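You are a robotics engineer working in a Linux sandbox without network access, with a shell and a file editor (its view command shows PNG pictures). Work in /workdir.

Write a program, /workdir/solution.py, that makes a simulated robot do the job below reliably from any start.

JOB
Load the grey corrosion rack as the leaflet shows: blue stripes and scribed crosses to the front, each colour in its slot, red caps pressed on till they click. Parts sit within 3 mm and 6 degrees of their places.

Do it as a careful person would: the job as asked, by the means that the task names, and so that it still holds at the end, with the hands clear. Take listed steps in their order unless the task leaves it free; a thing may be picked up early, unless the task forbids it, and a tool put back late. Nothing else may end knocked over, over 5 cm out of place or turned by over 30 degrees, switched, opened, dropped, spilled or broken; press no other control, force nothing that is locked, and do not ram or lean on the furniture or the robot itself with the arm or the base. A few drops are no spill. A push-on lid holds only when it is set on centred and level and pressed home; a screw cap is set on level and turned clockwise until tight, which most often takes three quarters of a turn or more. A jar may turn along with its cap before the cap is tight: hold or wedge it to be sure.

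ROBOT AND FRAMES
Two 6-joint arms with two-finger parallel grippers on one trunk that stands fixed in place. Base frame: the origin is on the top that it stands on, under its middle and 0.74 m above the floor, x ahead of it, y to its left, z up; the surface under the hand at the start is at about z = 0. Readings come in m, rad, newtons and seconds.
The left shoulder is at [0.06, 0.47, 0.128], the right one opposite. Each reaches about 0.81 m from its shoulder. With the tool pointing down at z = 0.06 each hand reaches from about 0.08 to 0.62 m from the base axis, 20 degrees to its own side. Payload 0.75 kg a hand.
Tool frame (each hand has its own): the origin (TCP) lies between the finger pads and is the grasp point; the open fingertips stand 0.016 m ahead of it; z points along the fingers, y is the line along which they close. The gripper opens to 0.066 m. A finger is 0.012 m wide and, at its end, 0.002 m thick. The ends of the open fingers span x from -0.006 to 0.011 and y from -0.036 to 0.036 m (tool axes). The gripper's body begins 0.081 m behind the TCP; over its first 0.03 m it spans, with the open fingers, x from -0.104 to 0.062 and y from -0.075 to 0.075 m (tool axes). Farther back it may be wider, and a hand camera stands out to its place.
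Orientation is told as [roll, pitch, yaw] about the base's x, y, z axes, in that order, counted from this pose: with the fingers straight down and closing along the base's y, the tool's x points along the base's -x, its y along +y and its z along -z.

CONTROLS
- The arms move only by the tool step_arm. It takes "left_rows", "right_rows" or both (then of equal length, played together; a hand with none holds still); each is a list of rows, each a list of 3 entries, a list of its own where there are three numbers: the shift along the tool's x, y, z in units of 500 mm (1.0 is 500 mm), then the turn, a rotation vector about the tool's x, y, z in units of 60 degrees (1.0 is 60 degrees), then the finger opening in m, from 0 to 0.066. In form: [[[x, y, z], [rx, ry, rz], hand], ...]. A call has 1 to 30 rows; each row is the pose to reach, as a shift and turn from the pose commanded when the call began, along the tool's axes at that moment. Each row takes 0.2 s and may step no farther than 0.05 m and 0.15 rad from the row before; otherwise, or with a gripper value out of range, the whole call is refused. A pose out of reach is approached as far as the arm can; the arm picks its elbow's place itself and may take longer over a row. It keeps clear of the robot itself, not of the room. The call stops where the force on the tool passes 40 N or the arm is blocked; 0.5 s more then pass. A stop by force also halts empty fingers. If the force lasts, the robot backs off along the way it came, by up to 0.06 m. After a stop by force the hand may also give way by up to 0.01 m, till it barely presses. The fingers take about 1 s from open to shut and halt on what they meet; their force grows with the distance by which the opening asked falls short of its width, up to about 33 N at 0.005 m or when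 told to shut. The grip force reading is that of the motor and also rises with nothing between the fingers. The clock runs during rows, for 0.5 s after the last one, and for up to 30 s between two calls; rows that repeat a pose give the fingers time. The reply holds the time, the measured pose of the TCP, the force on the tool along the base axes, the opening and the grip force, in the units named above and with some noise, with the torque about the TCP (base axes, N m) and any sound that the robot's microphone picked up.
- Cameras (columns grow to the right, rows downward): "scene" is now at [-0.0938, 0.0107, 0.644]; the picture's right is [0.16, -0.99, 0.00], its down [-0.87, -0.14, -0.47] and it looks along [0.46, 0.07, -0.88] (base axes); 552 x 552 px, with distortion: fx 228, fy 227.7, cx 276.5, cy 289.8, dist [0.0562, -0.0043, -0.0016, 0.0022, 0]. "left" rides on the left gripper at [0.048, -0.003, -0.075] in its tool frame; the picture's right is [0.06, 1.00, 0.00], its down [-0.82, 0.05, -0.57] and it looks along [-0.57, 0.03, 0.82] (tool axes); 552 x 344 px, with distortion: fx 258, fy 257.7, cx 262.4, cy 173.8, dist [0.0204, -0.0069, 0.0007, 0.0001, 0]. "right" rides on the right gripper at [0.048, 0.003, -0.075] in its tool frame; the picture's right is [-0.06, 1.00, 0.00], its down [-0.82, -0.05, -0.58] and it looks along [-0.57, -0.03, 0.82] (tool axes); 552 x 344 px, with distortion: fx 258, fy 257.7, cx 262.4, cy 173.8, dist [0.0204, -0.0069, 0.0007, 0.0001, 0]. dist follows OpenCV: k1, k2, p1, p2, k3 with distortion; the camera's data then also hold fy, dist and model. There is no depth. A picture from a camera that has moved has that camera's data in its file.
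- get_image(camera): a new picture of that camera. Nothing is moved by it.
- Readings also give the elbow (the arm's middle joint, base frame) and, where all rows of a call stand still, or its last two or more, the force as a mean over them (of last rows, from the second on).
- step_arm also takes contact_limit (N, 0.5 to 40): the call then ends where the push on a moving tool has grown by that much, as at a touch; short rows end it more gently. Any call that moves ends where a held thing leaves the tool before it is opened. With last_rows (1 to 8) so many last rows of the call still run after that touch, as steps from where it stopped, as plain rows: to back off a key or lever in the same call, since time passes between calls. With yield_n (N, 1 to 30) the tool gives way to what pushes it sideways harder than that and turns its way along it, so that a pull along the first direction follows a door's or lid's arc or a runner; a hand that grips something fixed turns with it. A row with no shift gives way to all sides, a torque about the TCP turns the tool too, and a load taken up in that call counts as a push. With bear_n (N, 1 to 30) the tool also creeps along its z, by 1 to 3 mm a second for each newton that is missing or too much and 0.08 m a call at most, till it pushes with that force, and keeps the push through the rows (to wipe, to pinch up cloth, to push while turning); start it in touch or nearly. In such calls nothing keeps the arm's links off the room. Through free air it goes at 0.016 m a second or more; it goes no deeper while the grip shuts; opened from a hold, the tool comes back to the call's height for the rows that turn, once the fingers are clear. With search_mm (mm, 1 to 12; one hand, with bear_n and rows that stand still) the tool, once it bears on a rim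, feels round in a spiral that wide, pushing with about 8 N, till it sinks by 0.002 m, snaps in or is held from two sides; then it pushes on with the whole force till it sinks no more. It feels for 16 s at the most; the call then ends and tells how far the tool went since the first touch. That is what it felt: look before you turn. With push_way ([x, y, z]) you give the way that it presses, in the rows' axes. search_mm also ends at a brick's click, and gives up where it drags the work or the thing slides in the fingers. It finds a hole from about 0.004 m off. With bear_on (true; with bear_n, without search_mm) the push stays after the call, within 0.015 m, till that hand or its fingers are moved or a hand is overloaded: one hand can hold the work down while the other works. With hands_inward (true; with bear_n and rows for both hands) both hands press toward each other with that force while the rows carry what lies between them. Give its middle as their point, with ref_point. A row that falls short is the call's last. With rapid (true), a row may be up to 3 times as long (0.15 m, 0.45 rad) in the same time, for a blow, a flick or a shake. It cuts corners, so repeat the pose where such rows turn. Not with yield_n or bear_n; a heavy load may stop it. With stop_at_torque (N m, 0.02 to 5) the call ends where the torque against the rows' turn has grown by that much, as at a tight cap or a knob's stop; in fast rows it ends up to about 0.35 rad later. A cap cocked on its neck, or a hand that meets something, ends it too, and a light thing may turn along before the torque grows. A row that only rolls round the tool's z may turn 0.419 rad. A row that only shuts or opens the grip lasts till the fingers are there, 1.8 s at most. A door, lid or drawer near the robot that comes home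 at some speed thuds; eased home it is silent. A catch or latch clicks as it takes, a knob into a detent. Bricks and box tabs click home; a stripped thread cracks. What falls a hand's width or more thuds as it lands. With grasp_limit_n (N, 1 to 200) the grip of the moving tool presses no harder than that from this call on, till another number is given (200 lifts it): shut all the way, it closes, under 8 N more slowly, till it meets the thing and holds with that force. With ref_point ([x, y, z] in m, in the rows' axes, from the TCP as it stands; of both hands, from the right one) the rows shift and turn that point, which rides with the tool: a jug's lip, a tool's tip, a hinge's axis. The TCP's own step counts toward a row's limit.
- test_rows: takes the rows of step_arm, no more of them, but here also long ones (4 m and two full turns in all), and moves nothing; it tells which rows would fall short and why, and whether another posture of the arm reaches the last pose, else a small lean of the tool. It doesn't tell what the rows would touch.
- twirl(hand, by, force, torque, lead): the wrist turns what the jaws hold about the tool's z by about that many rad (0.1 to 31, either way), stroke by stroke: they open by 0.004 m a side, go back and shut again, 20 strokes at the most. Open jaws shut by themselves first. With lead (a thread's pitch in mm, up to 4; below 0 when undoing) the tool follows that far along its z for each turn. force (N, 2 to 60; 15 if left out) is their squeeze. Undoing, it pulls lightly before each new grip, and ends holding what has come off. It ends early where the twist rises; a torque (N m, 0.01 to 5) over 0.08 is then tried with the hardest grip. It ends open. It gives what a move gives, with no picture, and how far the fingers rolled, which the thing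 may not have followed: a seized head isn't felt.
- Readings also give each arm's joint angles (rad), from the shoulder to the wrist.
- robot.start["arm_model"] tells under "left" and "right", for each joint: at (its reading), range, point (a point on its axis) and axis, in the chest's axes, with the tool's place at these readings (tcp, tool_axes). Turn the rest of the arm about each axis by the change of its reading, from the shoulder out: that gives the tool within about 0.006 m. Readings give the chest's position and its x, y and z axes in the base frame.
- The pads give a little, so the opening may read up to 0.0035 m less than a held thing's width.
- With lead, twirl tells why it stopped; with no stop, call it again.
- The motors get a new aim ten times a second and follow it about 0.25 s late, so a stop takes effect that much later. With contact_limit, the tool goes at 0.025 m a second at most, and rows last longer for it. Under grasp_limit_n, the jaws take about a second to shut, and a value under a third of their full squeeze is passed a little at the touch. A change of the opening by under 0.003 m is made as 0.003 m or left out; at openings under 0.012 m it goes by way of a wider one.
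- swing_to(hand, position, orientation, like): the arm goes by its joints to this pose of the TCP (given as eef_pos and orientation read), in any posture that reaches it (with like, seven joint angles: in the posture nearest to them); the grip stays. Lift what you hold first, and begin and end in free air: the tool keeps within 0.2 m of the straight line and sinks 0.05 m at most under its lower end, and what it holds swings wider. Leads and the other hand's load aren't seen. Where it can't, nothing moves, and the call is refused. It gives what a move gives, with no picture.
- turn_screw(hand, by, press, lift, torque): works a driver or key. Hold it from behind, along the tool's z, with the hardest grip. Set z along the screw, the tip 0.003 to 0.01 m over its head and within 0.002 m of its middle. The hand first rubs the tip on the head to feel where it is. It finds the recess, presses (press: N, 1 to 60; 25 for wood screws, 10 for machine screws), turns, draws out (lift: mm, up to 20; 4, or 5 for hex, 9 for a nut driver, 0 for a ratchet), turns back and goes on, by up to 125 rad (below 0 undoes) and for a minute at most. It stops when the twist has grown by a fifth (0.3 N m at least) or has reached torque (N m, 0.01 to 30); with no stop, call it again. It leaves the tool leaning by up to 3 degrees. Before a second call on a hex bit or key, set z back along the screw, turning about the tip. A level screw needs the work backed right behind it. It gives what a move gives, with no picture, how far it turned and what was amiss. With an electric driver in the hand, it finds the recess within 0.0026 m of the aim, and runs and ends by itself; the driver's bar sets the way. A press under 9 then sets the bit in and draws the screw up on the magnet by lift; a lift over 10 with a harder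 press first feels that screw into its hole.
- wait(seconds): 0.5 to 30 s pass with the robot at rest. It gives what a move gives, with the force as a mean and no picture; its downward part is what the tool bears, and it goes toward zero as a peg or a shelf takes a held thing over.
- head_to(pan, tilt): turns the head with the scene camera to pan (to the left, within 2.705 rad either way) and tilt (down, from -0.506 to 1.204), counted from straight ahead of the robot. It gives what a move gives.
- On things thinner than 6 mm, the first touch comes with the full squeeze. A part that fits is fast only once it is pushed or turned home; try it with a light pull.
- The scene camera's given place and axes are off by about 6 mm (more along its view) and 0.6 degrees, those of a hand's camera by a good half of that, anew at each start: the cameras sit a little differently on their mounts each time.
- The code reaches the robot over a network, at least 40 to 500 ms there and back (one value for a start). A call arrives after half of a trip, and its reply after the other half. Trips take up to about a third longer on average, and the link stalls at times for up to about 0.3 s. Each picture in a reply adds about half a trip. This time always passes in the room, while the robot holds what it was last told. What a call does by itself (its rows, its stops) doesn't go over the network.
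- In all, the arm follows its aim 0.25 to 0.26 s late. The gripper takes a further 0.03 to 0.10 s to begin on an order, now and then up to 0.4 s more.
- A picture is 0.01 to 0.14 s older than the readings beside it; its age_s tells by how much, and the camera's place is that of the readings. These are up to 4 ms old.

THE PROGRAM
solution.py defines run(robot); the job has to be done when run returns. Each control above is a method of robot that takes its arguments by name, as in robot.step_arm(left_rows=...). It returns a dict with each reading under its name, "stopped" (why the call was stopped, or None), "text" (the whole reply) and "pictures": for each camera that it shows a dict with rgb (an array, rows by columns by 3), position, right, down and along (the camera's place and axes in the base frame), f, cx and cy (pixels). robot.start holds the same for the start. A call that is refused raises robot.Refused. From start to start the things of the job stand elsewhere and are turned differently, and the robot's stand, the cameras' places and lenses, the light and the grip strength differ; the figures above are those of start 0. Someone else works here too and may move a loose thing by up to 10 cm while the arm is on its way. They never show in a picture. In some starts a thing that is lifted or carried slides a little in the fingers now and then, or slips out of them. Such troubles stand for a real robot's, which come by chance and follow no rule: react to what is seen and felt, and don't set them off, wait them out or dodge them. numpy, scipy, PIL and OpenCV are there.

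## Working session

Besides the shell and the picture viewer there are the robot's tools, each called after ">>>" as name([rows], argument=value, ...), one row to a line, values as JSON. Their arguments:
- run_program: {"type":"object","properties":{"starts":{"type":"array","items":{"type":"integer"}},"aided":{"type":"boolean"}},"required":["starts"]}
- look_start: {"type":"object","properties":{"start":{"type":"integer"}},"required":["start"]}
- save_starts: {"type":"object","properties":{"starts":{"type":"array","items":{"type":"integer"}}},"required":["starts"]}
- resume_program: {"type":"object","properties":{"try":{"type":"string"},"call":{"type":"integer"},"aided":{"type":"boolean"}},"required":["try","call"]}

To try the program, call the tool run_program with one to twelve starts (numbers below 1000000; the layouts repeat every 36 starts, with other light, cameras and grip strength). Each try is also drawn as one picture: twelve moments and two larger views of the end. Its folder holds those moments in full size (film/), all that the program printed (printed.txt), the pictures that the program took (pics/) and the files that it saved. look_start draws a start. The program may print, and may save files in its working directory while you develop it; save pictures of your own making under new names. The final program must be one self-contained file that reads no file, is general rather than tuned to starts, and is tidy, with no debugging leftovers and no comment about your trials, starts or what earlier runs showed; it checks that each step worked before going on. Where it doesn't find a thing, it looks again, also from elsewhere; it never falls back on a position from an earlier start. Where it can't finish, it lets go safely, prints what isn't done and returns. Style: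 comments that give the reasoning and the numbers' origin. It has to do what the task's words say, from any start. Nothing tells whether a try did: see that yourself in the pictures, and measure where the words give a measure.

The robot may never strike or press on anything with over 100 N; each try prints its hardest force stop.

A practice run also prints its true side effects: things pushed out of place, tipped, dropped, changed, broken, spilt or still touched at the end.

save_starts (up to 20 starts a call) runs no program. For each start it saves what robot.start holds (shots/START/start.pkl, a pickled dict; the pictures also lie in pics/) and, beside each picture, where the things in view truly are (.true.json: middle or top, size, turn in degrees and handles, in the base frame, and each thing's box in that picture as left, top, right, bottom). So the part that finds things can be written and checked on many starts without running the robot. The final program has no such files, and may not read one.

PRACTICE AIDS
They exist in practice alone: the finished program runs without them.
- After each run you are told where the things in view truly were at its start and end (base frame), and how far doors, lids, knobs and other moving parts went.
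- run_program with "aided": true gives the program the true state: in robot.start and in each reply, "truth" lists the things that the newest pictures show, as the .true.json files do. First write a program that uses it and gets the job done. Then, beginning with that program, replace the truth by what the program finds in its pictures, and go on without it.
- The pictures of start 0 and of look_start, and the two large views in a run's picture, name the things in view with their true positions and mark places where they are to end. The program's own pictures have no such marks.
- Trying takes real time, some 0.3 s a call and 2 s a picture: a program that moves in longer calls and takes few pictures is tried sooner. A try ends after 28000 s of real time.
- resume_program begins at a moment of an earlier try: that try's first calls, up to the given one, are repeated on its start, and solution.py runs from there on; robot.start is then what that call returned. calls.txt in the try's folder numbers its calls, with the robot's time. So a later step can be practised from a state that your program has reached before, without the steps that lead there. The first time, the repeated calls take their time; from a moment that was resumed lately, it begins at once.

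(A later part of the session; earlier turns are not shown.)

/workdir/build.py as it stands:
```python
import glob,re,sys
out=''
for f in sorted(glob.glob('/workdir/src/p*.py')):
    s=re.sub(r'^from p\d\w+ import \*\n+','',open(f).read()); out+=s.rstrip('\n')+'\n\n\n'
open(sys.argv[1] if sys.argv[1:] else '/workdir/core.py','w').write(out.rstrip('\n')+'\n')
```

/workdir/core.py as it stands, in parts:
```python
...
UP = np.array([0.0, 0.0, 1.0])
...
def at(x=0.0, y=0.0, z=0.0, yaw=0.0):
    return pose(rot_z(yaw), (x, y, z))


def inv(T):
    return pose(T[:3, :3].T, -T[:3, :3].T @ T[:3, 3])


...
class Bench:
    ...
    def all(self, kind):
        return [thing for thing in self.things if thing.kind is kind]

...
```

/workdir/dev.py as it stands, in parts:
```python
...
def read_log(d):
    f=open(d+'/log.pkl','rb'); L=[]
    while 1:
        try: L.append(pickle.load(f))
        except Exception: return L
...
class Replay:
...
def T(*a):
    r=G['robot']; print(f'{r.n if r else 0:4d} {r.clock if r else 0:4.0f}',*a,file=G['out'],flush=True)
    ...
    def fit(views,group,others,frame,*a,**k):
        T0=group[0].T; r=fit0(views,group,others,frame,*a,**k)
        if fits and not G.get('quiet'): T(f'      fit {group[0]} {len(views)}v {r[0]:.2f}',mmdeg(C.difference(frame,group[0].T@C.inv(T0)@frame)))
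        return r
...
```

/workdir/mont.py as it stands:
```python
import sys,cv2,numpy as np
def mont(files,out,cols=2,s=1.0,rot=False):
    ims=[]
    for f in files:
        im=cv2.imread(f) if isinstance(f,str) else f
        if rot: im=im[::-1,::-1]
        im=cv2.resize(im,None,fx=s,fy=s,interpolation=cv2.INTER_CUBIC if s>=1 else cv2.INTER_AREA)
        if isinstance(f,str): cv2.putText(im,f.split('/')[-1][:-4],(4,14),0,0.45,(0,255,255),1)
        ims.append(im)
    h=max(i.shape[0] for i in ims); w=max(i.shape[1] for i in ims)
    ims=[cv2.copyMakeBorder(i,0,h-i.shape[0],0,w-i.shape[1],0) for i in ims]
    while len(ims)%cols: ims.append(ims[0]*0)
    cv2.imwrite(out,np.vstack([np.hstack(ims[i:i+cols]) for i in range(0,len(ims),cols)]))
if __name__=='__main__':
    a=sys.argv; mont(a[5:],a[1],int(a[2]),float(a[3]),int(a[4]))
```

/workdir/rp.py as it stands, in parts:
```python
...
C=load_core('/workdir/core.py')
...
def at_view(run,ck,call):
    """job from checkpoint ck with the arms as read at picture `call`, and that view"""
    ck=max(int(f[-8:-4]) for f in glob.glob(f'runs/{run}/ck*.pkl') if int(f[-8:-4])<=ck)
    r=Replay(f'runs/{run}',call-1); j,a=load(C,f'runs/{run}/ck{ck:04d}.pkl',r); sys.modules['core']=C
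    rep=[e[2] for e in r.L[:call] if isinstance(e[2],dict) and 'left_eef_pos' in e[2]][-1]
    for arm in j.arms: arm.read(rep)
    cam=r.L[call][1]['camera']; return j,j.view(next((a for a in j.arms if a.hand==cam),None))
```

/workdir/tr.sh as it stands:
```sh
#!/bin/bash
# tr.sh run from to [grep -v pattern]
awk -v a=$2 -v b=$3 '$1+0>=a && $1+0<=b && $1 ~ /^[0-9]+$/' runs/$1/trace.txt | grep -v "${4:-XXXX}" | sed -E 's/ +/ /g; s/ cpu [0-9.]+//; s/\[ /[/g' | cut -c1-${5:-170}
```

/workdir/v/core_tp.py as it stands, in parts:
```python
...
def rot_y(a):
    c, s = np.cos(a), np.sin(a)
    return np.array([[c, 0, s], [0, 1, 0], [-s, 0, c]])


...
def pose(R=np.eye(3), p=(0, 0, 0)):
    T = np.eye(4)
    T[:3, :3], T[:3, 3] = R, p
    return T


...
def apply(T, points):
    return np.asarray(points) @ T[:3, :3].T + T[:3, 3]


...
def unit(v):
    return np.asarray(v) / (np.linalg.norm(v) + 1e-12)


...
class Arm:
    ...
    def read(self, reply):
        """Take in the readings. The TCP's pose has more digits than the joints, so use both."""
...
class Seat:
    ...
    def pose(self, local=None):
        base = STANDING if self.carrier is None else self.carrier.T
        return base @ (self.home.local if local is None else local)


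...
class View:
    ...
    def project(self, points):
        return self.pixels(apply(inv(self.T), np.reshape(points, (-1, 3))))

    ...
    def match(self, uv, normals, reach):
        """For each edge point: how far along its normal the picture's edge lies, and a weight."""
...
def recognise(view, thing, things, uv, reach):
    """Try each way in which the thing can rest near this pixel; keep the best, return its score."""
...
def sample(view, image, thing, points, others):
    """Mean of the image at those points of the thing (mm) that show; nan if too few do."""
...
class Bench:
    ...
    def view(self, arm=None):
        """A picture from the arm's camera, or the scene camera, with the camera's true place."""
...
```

View /workdir/v/a.png

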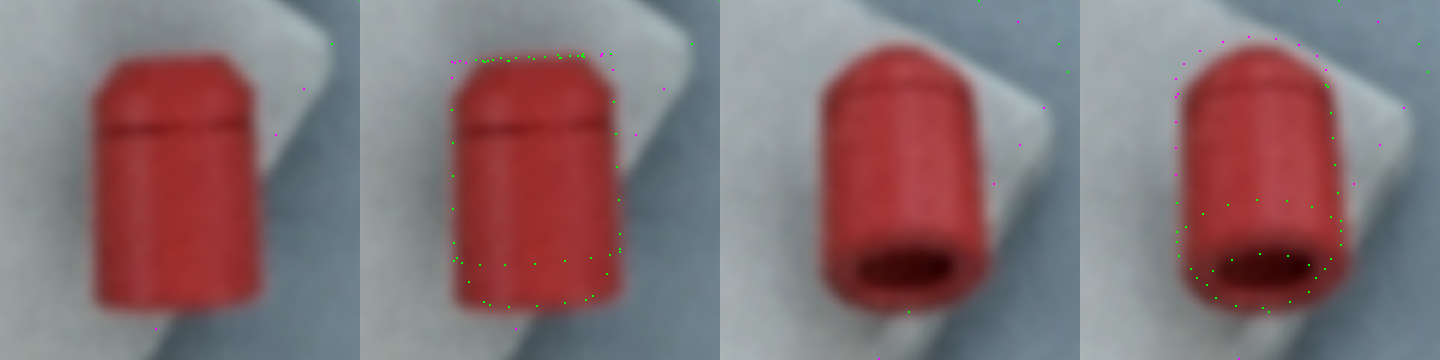

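```bash
cd /workdir && python pa.py <<'E'
@@ 5
def read_panel(view, panel, others):
====
def read_cap(view, cap, others):
    """Turn the cap's frame so that its open end is at the foot. Seen end on, the open end shows a
    dark hole; seen from the side, it has square corners where the closed end is bevelled."""
    eye = unit(apply(inv(cap.T), view.eye) - cap.shape.middle)
    if abs(eye[2]) > 0.4:
        end = [(x, y, 20 * (eye[2] > 0)) for x, y in product((-1.5, 1.5), repeat=2)]
        wall = [np.r_[unit(eye[:2]) * 7.4, z] for z in (6, 9, 12)]
        red = view.rgb[..., 0]
        reversed_ = (sample(view, red, cap, end, others) / sample(view, red, cap, wall, others) - 0.62) * eye[2] < 0
    else:
        aside = unit(np.cross(eye, UP)) * 6.6
        foot, top = (sample(view, view.colours["red"], cap, [aside + UP * z, UP * z - aside], others) for z in (0.8, 19.2))
        reversed_ = top > foot
    if reversed_:
        cap.T = cap.T @ pose(rot_y(np.pi), 2 * cap.shape.middle)


def read_panel(view, panel, others):
E
cat > t.py <<'E'
from rp import *
import re
ims=[]
for run in sorted(glob.glob('runs/02[0]_*'))+sorted(glob.glob('runs/019_*'))+sorted(glob.glob('runs/017_*')):
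    run=run[5:]; seen=set()
    if not glob.glob(f'runs/{run}/ck*'): continue
    L=read_log('runs/'+run)
    for l in open(f'runs/{run}/trace.txt'):
        m=re.match(r' *(\d+) +\d+ +recognise cap (\S+) \[(.*?)\] \[(.*?)\]',l)
        if not m or float(m[2])<.65: continue
        call=int(m[1]); p=np.array(m[3].split(),float)*1e-3
        if L[call][1].get('camera')=='scene' or call<58: continue
        try: j,v=at_view(run,call,call)
        except Exception as e: print(run,e); break
        ax=np.array(m[4].split(),float); mid=p+ax*.01
        cap=min(j.all(C.CAP),key=lambda c:np.linalg.norm(c.middle-mid)); cap.seat=None
        sc=C.recognise(v,cap,j.things,v.project(mid)[0],.01); out=[]
        for k in range(2):
            sh=C.fit([v],[cap],j.things,C.at(*cap.middle),C.ON_LEVEL)[0]; T0=cap.T
            eye=C.unit(C.apply(C.inv(cap.T),v.eye)-cap.shape.middle)
            end=[(x,y,20*(eye[2]>0)) for x in(-1.5,1.5) for y in (-1.5,1.5)]; wall=[np.r_[C.unit(eye[:2])*7.4,z] for z in (6,9,12)]
            a=C.unit(np.cross(eye,C.UP))*6.6
            o=f'sh {sh:.2f} cos {eye[2]:.2f} dark {C.sample(v,v.rgb[...,0],cap,end,j.things)/C.sample(v,v.rgb[...,0],cap,wall,j.things):.2f} sil '+' '.join(f"{C.sample(v,v.colours['red'],cap,[a+C.UP*z,C.UP*z-a],j.things):.2f}" for z in (.8,19.2))
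            C.read_cap(v,cap,j.things); out.append(o+(' keep' if np.allclose(T0,cap.T) else ' FLIP'))
            cap.T=T0@C.pose(C.rot_y(np.pi),2*cap.shape.middle)
        print(run[-7:],call,f'd {np.linalg.norm(v.eye-mid):.2f}','lying' if abs(cap.T[2,2])<.5 else 'stand',' | '.join(out))
E
python t.py
```

```text
_start4 58 d 0.28 stand sh 0.83 cos 0.81 dark 1.82 sil nan 0.20 keep | sh 0.72 cos -0.82 dark 1.86 sil nan nan FLIP
_start4 60 d 0.28 stand sh 0.81 cos 0.91 dark 1.76 sil nan 0.89 keep | sh 0.79 cos -0.91 dark 1.77 sil nan nan FLIP
_start4 111 d 0.16 stand sh 0.84 cos 0.85 dark 1.75 sil nan 1.00 keep | sh 0.71 cos -0.86 dark 1.84 sil nan nan FLIP
_start4 111 d 0.15 stand sh 0.75 cos 0.89 dark 1.53 sil nan 1.00 keep | sh 0.55 cos -0.89 dark 1.59 sil nan nan FLIP
_start5 58 d 0.29 stand sh 0.79 cos 0.88 dark 1.73 sil nan 0.55 keep | sh 0.73 cos -0.88 dark 1.77 sil nan nan FLIP
_start5 58 d 0.33 lying sh 0.77 cos 0.42 dark 0.80 sil nan 0.00 keep | sh 0.63 cos -0.44 dark 0.86 sil nan 0.42 FLIP
_start5 110 d 0.16 stand sh 0.85 cos 0.68 dark 1.42 sil nan 0.04 keep | sh 0.42 cos -0.68 dark 1.40 sil nan nan FLIP
_start5 145 d 0.15 lying sh 0.68 cos -0.05 dark 0.79 sil nan 0.00 keep | sh 0.43 cos 0.05 dark 0.84 sil nan 1.00 keep
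_start5 626 d 0.35 lying sh 0.76 cos 0.64 dark 0.55 sil nan 0.39 FLIP | sh 0.68 cos -0.64 dark 0.72 sil nan 0.86 FLIP
_start6 62 d 0.29 stand sh 0.82 cos 0.88 dark 1.68 sil nan 0.61 keep | sh 0.77 cos -0.88 dark 1.73 sil nan nan FLIP
_start6 66 d 0.19 stand sh 0.84 cos 0.79 dark 1.54 sil nan 0.72 keep | sh 0.48 cos -0.79 dark 1.51 sil nan nan FLIP
_start6 111 d 0.20 lying sh 0.75 cos -0.49 dark 0.32 sil nan 0.67 keep | sh 0.43 cos 0.46 dark 0.32 sil nan 1.00 FLIP
_start7 58 d 0.28 lying sh 0.72 cos 0.20 dark 0.72 sil nan 0.00 keep | sh 0.52 cos -0.22 dark 0.70 sil nan 0.50 keep
_start7 58 d 0.30 stand sh 0.77 cos 0.88 dark nan sil nan nan keep | sh 0.63 cos -0.88 dark nan sil nan nan keep
_start7 108 d 0.16 lying sh 0.80 cos -0.07 dark 0.90 sil nan 0.00 keep | sh 0.49 cos 0.07 dark 0.95 sil nan 0.84 keep
_start7 108 d 0.15 stand sh 0.84 cos 0.86 dark 1.61 sil nan 1.00 keep | sh 0.70 cos -0.86 dark 1.71 sil nan nan FLIP
_start0 179 d 0.15 stand sh 0.89 cos 0.48 dark 1.27 sil nan 0.08 keep | sh 0.43 cos -0.48 dark 1.31 sil nan 1.00 FLIP
_start0 179 d 0.14 stand sh 0.81 cos 0.52 dark 1.16 sil nan 0.11 keep | sh 0.44 cos -0.52 dark 1.15 sil nan 1.00 FLIP
_start1 103 d 0.16 stand sh 0.85 cos 0.71 dark 1.78 sil nan 0.45 keep | sh 0.39 cos -0.71 dark 1.70 sil nan nan FLIP
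_start1 139 d 0.16 lying sh 0.70 cos -0.27 dark 0.60 sil nan 0.05 keep | sh 0.55 cos 0.27 dark 0.66 sil nan 0.78 keep
_start2 110 d 0.16 stand sh 0.82 cos 0.85 dark 1.49 sil nan 1.00 keep | sh 0.71 cos -0.86 dark 1.53 sil nan nan FLIP
_start2 110 d 0.15 stand sh 0.69 cos 0.93 dark nan sil nan 1.00 keep | sh 0.61 cos -0.94 dark nan sil nan nan keep
_start3 82 d 0.25 lying sh 0.84 cos 0.62 dark 0.65 sil nan 0.23 keep | sh 0.52 cos -0.62 dark 0.67 sil nan 1.00 FLIP
_start3 103 d 0.16 stand sh 0.82 cos 0.85 dark 1.60 sil nan 1.00 keep | sh 0.71 cos -0.86 dark 1.66 sil nan nan FLIP
_start3 103 d 0.17 lying sh 0.87 cos 0.48 dark 0.70 sil nan 0.00 keep | sh 0.41 cos -0.47 dark 0.72 sil nan 1.00 FLIP
```

```bash
cd /workdir && cp v/bak/$(ls -t v/bak | head -1) /tmp/lastbak 2>/dev/null; python - <<'E'
s=open('/workdir/src/p5_find.py').read()
a=s.index('def read_cap'); b=s.index('def read_panel')
open('/workdir/src/p5_find.py','w').write(s[:a]+s[b:])
E
./tr.sh 020_start4 724 736 'fit \|line\|verify' 110; ./tr.sh 020_start7 850 862 'fit \|line\|verify' 110;  ./tr.sh 020_start6 560 572 'fit \|line\|verify' 110; ./tr.sh 020_start6 322 346 'line\|fit rack' 110
```

```text
 729 1263 sits rod 0.77 askew False [0.8 -0.6 0. 0.5 0.7 0. ]
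 729 1263 sits rod 0.76 askew False [0.1 0.1 0.1 0. 1.3 -0. ]
 729 1263 sits cap 0.77 askew False [0.8 -0.9 -0.6 0.4 0.1 -0. ]
 729 1263 sits cap 0.81 askew False [0.7 -0.1 0. 0.9 -1.8 -0. ]
 729 1263 sits tube 0.69 askew False [0.2 -0.3 0.6 -0.5 0.1 0. ]
 729 1263 sits tube 0.71 askew False [-0.1 0.4 1.1 -0.7 -0.2 0. ]
 729 1263 sits funnel 0.78 askew False [0.6 0.5 -1.3 -2.6 1.9 -0. ]
 729 1263 sits funnel 0.63 askew False [-0.4 0.7 -0. -0.7 0.5 0. ]
 729 1263 sits bar 0.00 askew False [0.3 -0.5 -0.1 0.1 -0.9 0. ]
 731 1267 sits bar 0.00 askew False [-0.4 0.1 0.9 -0.7 -0.4 -0.2]
 733 1269 sits bar 0.00 askew False [0. 0.2 0.7 -0.4 -0.3 0.2]
 735 1272 sits bar 0.00 askew False [-0.1 0.1 0.2 -0.7 -0.3 -0.1]
 735 1272 review -> the bar is not in its seat
 735 1272 PRINT Trying again, as the bar is not in its seat.
 735 1272 RECOVER
 850 1464 sits black panel 0.71 askew False [0. 0.9 -1. -0.6 -0.7 -0.4]
 856 1483 sits rod 0.86 askew False [-0.2 0.3 0.4 -0.1 -0.2 -0. ]
 856 1483 sits rod 0.81 askew False [-0.2 0.8 -0. -0.9 -0.2 -0. ]
 856 1483 sits cap 0.65 askew False [-1. 0.3 1. -0.8 1.1 -0. ]
 856 1483 sits cap 0.80 askew False [-0.2 1.5 -0.7 0.6 -2.1 -0. ]
 856 1483 sits tube 0.82 askew False [0. 0.8 0.3 -0.7 -0.6 0. ]
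 856 1483 sits tube 0.76 askew False [-1.1 -0.4 0.4 1.3 -0.8 -0. ]
 856 1483 sits funnel 0.73 askew False [-1.1 -0.2 -0.6 -2.8 0.5 0. ]
 856 1483 sits funnel 0.61 askew True [-1.3 -1.4 -2. 0.7 0.9 0. ]
 858 1487 sits funnel 0.40 askew False [-0.3 1. -1.6 0.7 2.3 -0. ]
 860 1490 sits funnel 0.38 askew False [-0.1 0.3 -1.1 -0.6 -2.4 0. ]
 862 1495 sits funnel 0.52 askew True [-0.6 -2.1 -2.2 0.8 -0.6 -0. ]
 862 1495 review -> the funnel is not home in its seat
 862 1495 PRINT Trying again, as the funnel is not home in its seat.
 862 1495 RECOVER
 862 1495 choose 
 862 1495 MOVE right funnel [429. -222. 82.] -> [430. -222. 84.] cost 0.0 (g0.0 pick 0.0 put 0.0) slant 0 cam 
 561 890 fingers 28 -> 27.9
 564 892 sits black panel 0.83 askew False [-0.4 -0.3 0.1 -0.1 -3.2 -0.3]
 570 910 sits rod 0.86 askew False [-0.3 0.2 0.3 -0.5 0.1 -0. ]
 570 910 sits rod 0.77 askew False [-0. 0.6 0. 0.5 0.9 0. ]
 570 910 sits cap 0.71 askew False [-0.3 0.2 0.2 -0.4 -0.1 0. ]
 570 910 sits cap 0.76 askew False [-0.3 -0.1 0.4 1. -0.4 0. ]
 570 910 sits tube 0.76 askew False [0.3 0.4 -0.1 -0.3 -0.3 -0. ]
 570 910 sits tube 0.73 askew False [0.5 0.1 0.8 -0.7 0. 0. ]
 570 910 sits funnel 0.79 askew False [-0.8 -0.8 -0.5 -2.9 0.8 0. ]
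 570 910 sits funnel 0.76 askew False [-0.6 1.2 -0. 2.3 1.5 -0. ]
 570 910 sits bar 0.95 askew False [-0.2 -0.7 0.9 -0.1 -0.4 -0. ]
 570 910 sits bar 0.91 askew False [0. 0.1 0.3 0.1 -0. -0.1]
 570 910 sits red panel 0.83 askew False [1.2 0.5 -0.3 -0. -2.3 0.9]
 570 910 sits black panel 0.75 askew False [0.1 -0.3 -0.9 0.2 -2.5 -0.6]
 570 910 sits green panel 0.76 askew False [0. -1. 1.3 0. -2.1 -0.4]
 570 910 sits yellow panel 0.78 askew False [0.6 -1.1 -0.6 -0.1 -1.5 0. ]
 570 910 sits green panel 0.80 askew False [-0.1 -0.2 -0.1 0.3 -0.9 0.2]
 570 910 sits yellow panel 0.68 askew False [-0.1 0.1 1.9 0. -2.4 -0.2]
 570 910 sits red panel 0.74 askew False [0.3 -1. 0.1 -0.2 -2.8 -0.2]
 570 910 sits black panel 0.69 askew False [0.7 -0.8 -0.8 -0.4 -1.8 0.5]
 570 910 review -> None
 572 920 PRINT The rack is loaded.
 572 920 done real 1163 {'swing_to': [3.0, 2.0, 3.0], 'step_arm': [391.0, 912.0, 915.0], 'head_to': [1.0, 1.0,
 322 534 fit bar 2v 0.92 [0.1 -0.2 0.2 0.1 -0.2 -0. ]
 322 534 fit bar 2v 0.92 [-0.2 -0.1 -0.7 0.1 -0.2 -0.1]
 322 534 sits bar 0.92 askew False [0.1 -0.2 0.2 0.1 -0.2 -0. ]
 322 534 verify bar -> None
 323 537 fingers 66 -> 65.7
 325 541 fit stand 1v 0.85 [-0. 0.1 0.8 0.1 0. 0.9]
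 325 541 inspect stand -> True
 327 544 fit stand 1v 0.83 [0.2 0. 0.1 -0. 0.1 0. ]
 329 547 fit stand 1v 0.87 [-0. 0.2 -0.2 -0.1 0.1 -0. ]
 329 547 inspect black panel -> True
 331 548 fit stand 1v 0.88 [-0.3 -0.2 0.1 0. 0. 0. ]
 333 551 fit stand 1v 0.83 [0.6 -0.4 0.2 0. -0. 0.8]
 335 554 fit stand 1v 0.83 [0.9 -0.1 -0.1 -0. -0. -0. ]
 335 554 inspect panel panel -> False
 335 554 choose the panel panel is not where it was
 335 554 PRINT Trying again, as the panel panel is not where it was.
 335 554 RECOVER
 338 560 fit tray 1v 0.68 [-1.5 -0.6 0.1 -0. -0. -0.4]
 338 560 fit stand 1v 0.84 [-4.4 -2. -0.1 -0. -0. -0.7]
 338 560 fit stand 1v 0.84 [-4.4 -2. -0.1 -0. -0. -0.7]
 340 564 fit stand 1v 0.85 [0.2 0.1 0.3 0. -0. 0. ]
 340 564 inspect stand -> True
 340 564 fit panel panel 1v 0.88 [-4.1 -2.6 -0. -0. 0. -5.9]
 342 567 fit stand 1v 0.90 [0. 0.1 -0. -0. 0. -0. ]
 344 569 fit stand 1v 0.85 [-0.1 0.7 -0.1 0. -0. 0. ]
 346 572 fit stand 1v 0.85 [0.1 -0.4 0.2 -0.1 0. -0. ]
 346 572 inspect black panel -> True
 346 572 relocate -> None
 346 572 choose 
 346 572 MOVE left red panel [229. 330. 14.] -> [353. -93. 30.] cost 3.0 (g0.6 pick 0.7 put 1.8) slant 30 cam 
```

```bash
cd /workdir && wc -l src/* && cat src/p1*.py src/p2*.py
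```

```text
      0 src/__pycache__
    174 src/p1_geometry.py
    170 src/p2_arm.py
    370 src/p3_things.py
    244 src/p4_vision.py
    154 src/p5_find.py
    283 src/p6_plan.py
    447 src/p7_bench.py
    263 src/p8_job.py
    252 src/p9_job.py
   2357 totalwc: src/__pycache__: Is a directory
```

```bash
cd /workdir && cat src/p3*.py
```

```text
from p2_arm import *


# ----------------------------------------------------------------------------------------------
# Models of the things. All sizes were measured in close-up pictures and are written in mm.
# A thing's frame: z up from its foot, x to its rear, y to its left.
# ----------------------------------------------------------------------------------------------

class Shape:
    """Boxes and upright cones, with points sampled along the edges that show in a picture."""

    def __init__(self, step=3):
        self.step = step
        self.points, self.tangents = np.zeros((0, 3)), np.zeros((0, 3))
        self.boxes, self.cones = [], []

    def _add(self, points, tangents):
        self.points = np.vstack([self.points, points * MM])
        self.tangents = np.vstack([self.tangents, tangents])
        return self

    def line(self, a, b):
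        a, b = np.array(a, float), np.array(b, float)
        n = max(1, round(np.linalg.norm(b - a) / self.step))
        return self._add(a + (np.arange(n)[:, None] + 0.5) / n * (b - a), [unit(b - a)] * n)

    def rectangle(self, x0, x1, y0, y1, z):
        corners = [(x0, y0, z), (x1, y0, z), (x1, y1, z), (x0, y1, z)]
        for k in range(4):
            self.line(corners[k - 1], corners[k])
        return self

    def ring(self, x, y, z, r):
        a = np.linspace(0, 2 * np.pi, int(np.clip(2.5 * r, 10, 48)), endpoint=False)
        c, s = np.cos(a), np.sin(a)
        return self._add(np.c_[x + r * c, y + r * s, z + 0 * a], np.c_[-s, c, 0 * a])

    def box(self, x0, x1, y0, y1, z0, z1, edges=True):
        self.boxes.append(np.array([[x0, y0, z0], [x1, y1, z1]]) * MM)
        if edges:
            self.rectangle(x0, x1, y0, y1, z0).rectangle(x0, x1, y0, y1, z1)
            for x in (x0, x1):
                for y in (y0, y1):
                    self.line((x, y, z0), (x, y, z1))
        return self

    def cone(self, x, y, z0, r0, z1, r1=None):
        self.cones.append(np.array([x, y, z0, r0, z1, r0 if r1 is None else r1]) * MM)
        return self

    def socket(self, x, y, z0, z1, outer, inner):
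        self.cone(x, y, z0, outer, z1).ring(x, y, z0, outer)
        return self.ring(x, y, z1, outer).ring(x, y, z1, inner)

    def finish(self):
        """Work out the corner points of each solid, and a ball round them all."""
        a = np.linspace(0, 2 * np.pi, 16, endpoint=False)
        self.hulls = [np.array(np.meshgrid(*box.T)).reshape(3, -1).T for box in self.boxes]
        for x, y, z0, r0, z1, r1 in self.cones:
            self.hulls.append(np.vstack([np.c_[x + r * np.cos(a), y + r * np.sin(a), z + 0 * a]
                                         for r, z in ((r0, z0), (r1, z1))]))
        self.corners = np.vstack(self.hulls)
        self.middle = (self.corners.min(0) + self.corners.max(0)) / 2
        self.radius = np.linalg.norm(self.corners - self.middle, axis=1).max()
        return self

    def surface(self, step):
        """Points spread over the faces, at most `step` apart."""
        spread = lambda a, b: np.linspace(a, b, int(np.ceil(abs(b - a) / step)) + 1)
        found = []
        for low, high in self.boxes:
            grid = np.array(list(product(*map(spread, low, high))))
            found.append(grid[((grid == low) | (grid == high)).any(1)])
        for x, y, z0, r0, z1, r1 in self.cones:
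            for z in spread(z0, z1):
                r = np.interp(z, (z0, z1), (r0, r1))
                a = spread(0, 2 * np.pi * r)[1:] / r
                found.append(np.c_[x + r * np.cos(a), y + r * np.sin(a), z + 0 * a])
        return np.vstack(found)

    def edges(self, eye):
        """The fixed edges and the cones' outlines as seen from eye."""
        points, tangents = [self.points], [self.tangents]
        for x, y, z0, r0, z1, r1 in self.cones:
            way = eye[:2] - (x, y)
            cosine = (r0 + (r1 - r0) * (eye[2] - z0) / (z1 - z0)) / (np.hypot(*way) + 1e-9)
            n = round((z1 - z0) / (3 * MM))
            if abs(cosine) < 1 and n > 0:
                for a in np.arctan2(way[1], way[0]) + np.arccos(cosine) * np.array([1, -1]):
                    low = np.array([x + r0 * np.cos(a), y + r0 * np.sin(a), z0])
                    high = np.array([x + r1 * np.cos(a), y + r1 * np.sin(a), z1])
                    points.append(low + (np.arange(n)[:, None] + 0.5) / n * (high - low))
                    tangents.append([unit(high - low)] * n)
        return np.vstack(points), np.vstack(tangents)

    def hides(self, points, eye, skin=0.3 * MM):
        """Which points lie behind a solid. The skin lets a solid's own edges show."""
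        ray = eye - points
        ray[np.abs(ray) < 1e-9] = 1e-9
        hidden = np.zeros(len(points), bool)
        for low, high in self.boxes:
            a, b = (low + skin - points) / ray, (high - skin - points) / ray
            hidden |= np.minimum(a, b).max(1).clip(0) < np.maximum(a, b).min(1).clip(None, 1)
        for x, y, z0, r0, z1, r1 in self.cones:
            a, b = (z0 + skin - points[:, 2]) / ray[:, 2], (z1 - skin - points[:, 2]) / ray[:, 2]
            t0, t1 = np.minimum(a, b).clip(0), np.maximum(a, b).clip(None, 1)
            slope, off = (r1 - r0) / (z1 - z0), points[:, :2] - (x, y)
            r, dr = r0 - skin + slope * (points[:, 2] - z0), slope * ray[:, 2]
            A, B = (ray[:, :2] ** 2).sum(1) - dr * dr, (off * ray[:, :2]).sum(1) - r * dr
            t = np.array([t0, t1, np.clip(-B / (A + 1e-15), t0, t1)])
            hidden |= (t0 < t1) & (((A * t + 2 * B) * t).min(0) + (off ** 2).sum(1) < r * r)
        return hidden

    def distance(self, points):
        """Distance of each point from the nearest solid, below 0 inside."""
        beyond = [np.maximum(low - points, points - high) for low, high in self.boxes]
        for x, y, z0, r0, z1, r1 in self.cones:
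            z, slope = points[:, 2], (r1 - r0) / (z1 - z0)
            out = np.hypot(points[:, 0] - x, points[:, 1] - y) - r0 - slope * (z.clip(z0, z1) - z0)
            beyond.append(np.stack([out / np.hypot(1, slope), z0 - z, z - z1], 1))
        beyond = np.array(beyond)
        return (np.sqrt((beyond.clip(0) ** 2).sum(2)) + beyond.max(2).clip(None, 0)).min(0)


RACK_TOP, TRAY_TOP = 23, 10
ROD_SEATS = [(70.2, 35), (70.2, -35)]
TUBE_SEATS = [(70.2, 112), (70.2, -112)]
REAR_BAR_X, FRONT_BAR_X, PEG_Y = -5.8, -71.8, 127
SLOT_Y = [90, 30, -30, -90]                                    # from the left, on bars and stand
TRAY_TUBES = [(82, 48), (82, -48)]
TRAY_FUNNELS = [(0, 48), (0, -48)]
TRAY_RODS = [(-80, -25), (-80, -74.5)]
STAND_ROWS = [32, -32]


def rack_shape():
    shape = Shape(5).box(-104.8, 104.8, -155, 155, 0, RACK_TOP - 1, edges=False)
    shape.rectangle(-104.8, 104.8, -155, 155, RACK_TOP - 0.8)       # middle of the 2 mm chamfer
    for x in (REAR_BAR_X, FRONT_BAR_X):
        for y in (PEG_Y, -PEG_Y):
            shape.cone(x, y, RACK_TOP, 4, 48.8).cone(x, y, 48.8, 4, 51.8, 2.7)
            shape.ring(x, y, RACK_TOP + 0.3, 4).ring(x, y, 51.8, 2.7)
    for x, y in ROD_SEATS:
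        shape.socket(x, y, RACK_TOP + 0.3, 48.7, 11.35, 6.4)
    for x, y in TUBE_SEATS:
        shape.socket(x, y, RACK_TOP + 0.3, 50.8, 17.2, 12.4)
    return shape


def tray_shape():
    shape = Shape(5).box(-114, 114, -99, 99, 0, TRAY_TOP, edges=False)
    shape.rectangle(-114, 114, -99, 99, TRAY_TOP)
    for x, y in TRAY_TUBES:
        shape.socket(x, y, TRAY_TOP, 24.6, 18, 14)
    for x, y in TRAY_RODS:
        shape.socket(x, y, TRAY_TOP, 27.4, 11.5, 8.2)
    for x, y in TRAY_FUNNELS:
        shape.socket(x, y, TRAY_TOP, 35, 10, 5.2)
    return shape


def stand_shape():
    shape = Shape(6).box(-50, 50, -124, 124, 0, 8)
    for x in STAND_ROWS:
        shape.box(x - 15.5, x + 15.5, -124, 124, 8, 30)
    return shape


def bar_shape():
    shape = Shape(4).box(-14.6, 15.4, -138, 138, 0, 22, edges=False)
    shape.rectangle(-14.6, 15.4, -138, 138, 22).ring(0, PEG_Y, 22, 4.5).ring(0, -PEG_Y, 22, 4.5)
    for y in SLOT_Y:
        shape.rectangle(-0.6, 5.0, y - 26, y + 26, 22)
    return shape


def panel_shape():
    """The cross on the front is 28 mm wide and 38 mm high; each of its lines has two edges."""
    shape = Shape().box(-1, 1, -25, 25, 0, 75)
    for way, edge in product((1, -1), (1.3, -1.3)):
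        shape.line((-1, edge - 14 * way, 27.3), (-1, edge + 14 * way, 65.7))
    return shape


def rod_shape():
    shape = Shape().cone(0, 0, 0, 5, 1.2, 6).cone(0, 0, 1.2, 6, 81).cone(0, 0, 81, 4, 94)
    return shape.ring(0, 0, 0.6, 5.6).ring(0, 0, 80.5, 6).ring(0, 0, 81, 4).ring(0, 0, 93.6, 3.7)


def cap_shape():
    shape = Shape().cone(0, 0, 0, 7.4, 16.5).cone(0, 0, 16.5, 7.4, 20, 4.8)
    return shape.ring(0, 0, 0, 7.4).ring(0, 0, 0, 4.6).ring(0, 0, 16.5, 7.4).ring(0, 0, 20, 4.8)


def tube_shape():
    shape = Shape().cone(0, 0, 0, 11, 1.2, 12).cone(0, 0, 1.2, 12, 100)
    return shape.ring(0, 0, 0.6, 11.6).ring(0, 0, 100, 12).ring(0, 0, 100, 9.6)


def funnel_shape():
    shape = Shape().cone(0, 0, 0, 4, 30).cone(0, 0, 30, 4, 62, 27).cone(0, 0, 62, 27, 72)
    return shape.ring(0, 0, 0, 4).ring(0, 0, 62, 27).ring(0, 0, 72, 27).ring(0, 0, 72, 25)


def leaflet_shape():
    return Shape(10).box(0, 8, -208, 208, 0, 315, edges=False).line((0, -208, 0), (0, 208, 0)) \
        .line((0, -208, 0), (0, -208, 315)).line((0, 208, 0), (0, 208, 315)) \
        .line((0, -208, 315), (0, 208, 315))


STANDING = np.eye(4)
NOWHERE = at(x=9.0)         # a thing that has gone astray is kept here, out of every way and view


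def lying(tilt, height):
    """Resting pose of a thing that has fallen over towards +x; its foot is at that height."""
    return pose(rot_y(tilt * DEG), (0, 0, height * MM))


class Kind:
    def __init__(self, name, shape, colour, rests=(STANDING,), turned=False, swivel=180):
        self.name, self.shape, self.colour = name, shape.finish(), colour
        self.rests = rests          # the poses in which it can rest on a flat top
        self.skin = shape.surface(max(shape.radius / 14, 7 * MM))
        self.turned = turned        # the same all round its z axis
        self.swivel = swivel        # how far it may be turned from facing the robot, degrees


RACK = Kind("rack", rack_shape(), "grey", swivel=45)
TRAY = Kind("tray", tray_shape(), "cream", swivel=80)
STAND = Kind("stand", stand_shape(), "wood or panel", swivel=80)
LEAFLET = Kind("leaflet", leaflet_shape(), "white", [lying(30, 7)], swivel=45)
BAR = Kind("bar", bar_shape(), "white")
ROD = Kind("rod", rod_shape(), None, [STANDING, lying(90, 6)], turned=True)
CAP = Kind("cap", cap_shape(), "red", [STANDING, lying(90, 7.4)], turned=True)
TUBE = Kind("tube", tube_shape(), None, [STANDING, lying(90, 12)], turned=True)
FUNNEL = Kind("funnel", funnel_shape(), "orange", [STANDING, lying(69.6, 3.75)], turned=True)
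PANEL = Kind("panel", panel_shape(), "panel", [lying(90, 1), lying(-90, 1)])


class Thing:
    """A thing rests on the table, or moves with its carrier: another thing, or an arm."""

    def __init__(self, kind, T, carrier=None, colour=None):
        self.kind, self.shape, self.colour = kind, kind.shape, colour or kind.colour
        self.carrier, self.local = carrier, T
        self.seat = None
        self.doubt = 0.0            # how far its place may be off
        self.askew = False          # in its seat, but not home
        self.clicked = False
        self.last_seen = None       # where it was before it went astray
        self.failures = []          # arm, grasp and seat of each move of it that went wrong

    @property
    def T(self):
        return self.local if self.carrier is None else self.carrier.T @ self.local

    @T.setter
    def T(self, T):
        self.local = T if self.carrier is None else inv(self.carrier.T) @ T

    @property
    def middle(self):
        return apply(self.T, self.shape.middle)

    @property
    def astray(self):
        return self.middle[0] > NOWHERE[0, 3] / 2

    def put(self, T, carrier=None, seat=None):
        self.carrier, self.seat, self.askew = carrier, seat, False
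        self.T = T

    def __str__(self):
        return f"{self.colour} panel" if self.kind is PANEL else self.kind.name


# A pose of a thing relative to its carrier, how deep it is stuck in there, and a cost for using it.
Place = namedtuple("Place", "local depth cost", defaults=[0.0])


class Seat:
    """Where a thing of some kind belongs. It is let go at one of the entries and ends at `home`."""

    def __init__(self, kind, carrier, local, depth, colour=None, entries=None):
        self.kind, self.carrier, self.colour = kind, carrier, colour or kind.colour
        self.home = Place(local, depth * MM)
        self.entries = entries or [self.home]

    def pose(self, local=None):
        base = STANDING if self.carrier is None else self.carrier.T
        return base @ (self.home.local if local is None else local)


def socket(kind, carrier, xy, floor, rim):
    return Seat(kind, carrier, at(xy[0] * MM, xy[1] * MM, floor * MM), rim - floor)


def cap_seat(rod):
    """The cap slides 12 mm down the rod's tip freely; the last millimetre is the click."""
    return Seat(CAP, rod, at(z=81 * MM), 13, entries=[Place(at(z=82 * MM), 12 * MM)])


def funnel_seat(tube):
    """The cone is as wide as the tube's bore 37.8 mm above the end of the spout."""
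    return Seat(FUNNEL, tube, at(z=62.2 * MM), 37.8)


def slot(bar, y, colour):
    """A panel rests 17 mm deep in its slot and leans back by 21 degrees. One that leans less goes
    in only part of the way and slides home when it is let go; this gives the hand more room."""
    def leaning(lean, depth):
        return pose(rot_y(lean * DEG), (2.2 * MM, y * MM, 22 * MM)) @ at(z=-depth * MM)
    entries = [Place(leaning(lean, depth), depth * MM, cost)
               for lean, depth, cost in ((17, 15, 0), (9, 9, 0.7), (0, 5.2, 1.5))]
    return Seat(PANEL, bar, leaning(21.3, 16.9), 16.9, colour, entries)


# The robot's own parts, measured by looking at one hand with the other's camera.
# Cross-sections of a finger in the tool frame: z, x from, x to, inner and outer face (from the pad).
FINGER = np.array([(16, -1.5, 8.5, 0, 2), (0, -7, 13, 0, 8.5), (-20, -16, 16.5, 2.5, 20),
                   (-42, -26, 27, 4, 25), (-55, -25, 24, 4, 25), (-72, -18, 18, 4, 25)])
PAD_MIDDLE_X, FINGERTIP_Z = 3.5 * MM, 16 * MM


def finger_shape(side):
    shape, levels = Shape(), [16, 13, 9, 4, -2, -8, -14, -21, -28, -35, -56, -72]
    for high, low in zip(levels, levels[1:]):
        x0, x1, y0, y1 = (np.interp((high + low) / 2, FINGER[::-1, 0], c) for c in FINGER[::-1, 1:].T)
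        shape.box(x0, x1, *sorted((side * y0, side * y1)), low, high, edges=False)
    return shape


def hand_shape():
    shape = Shape().cone(0, 0, -235, 40, -130)                  # wrist
    for box in ((-18, 18, -75, 75, -95, -72),                   # rail
                (-35, 20, -30, 30, -130, -95),                  # motor
                (-104, -35, -22, 22, -137, -97),                # unused camera on its bracket
                (20, 62, -22, 22, -92, -72)):                   # the hand's camera
        shape.box(*box, edges=False)
    return shape


def mount_shape():
    """The arms' bases and the head's pole."""
    shape = Shape().cone(40, 0, 0, 60, 100).box(-150, 50, -30, 30, 100, 350, edges=False)
    for y in (470, -470):
        shape.cone(60, y, 0, 110, 25).cone(60, y, 25, 75, 165)
    return shape


FINGERS = {side: Kind("finger", finger_shape(side), "black") for side in (1, -1)}
HAND = Kind("hand", hand_shape(), "black")
FOREARM_LINK = Kind("forearm", Shape().cone(0, 0, -30, 35, 300), "black")
UPPER_LINK = Kind("upper arm", Shape().cone(30, 0, 0, 55, 300), "black")
MOUNTS = Kind("mounts", mount_shape(), "black")


def arm_parts(arm, q, gap):
    """The kind and pose of each part of the arm, from the fingers back."""
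    T = arm.true_pose(q)
    points, turn = chain(arm.hand, q)[1], rot_z(q[0])
    return [(FINGERS[side], T @ at(y=side * gap / 2)) for side in FINGERS] + [
        (HAND, T), (FOREARM_LINK, pose(turn @ rot_y(q[1] + q[2]), points[2])),
        (UPPER_LINK, pose(turn @ rot_y(q[1]), points[0]))]


def body(arm, q=None):
    """The arm as a list of things, to stand in the other arm's way or view."""
    return [Thing(kind, T) for kind, T in arm_parts(arm, arm.q if q is None else q, arm.gap)]
```

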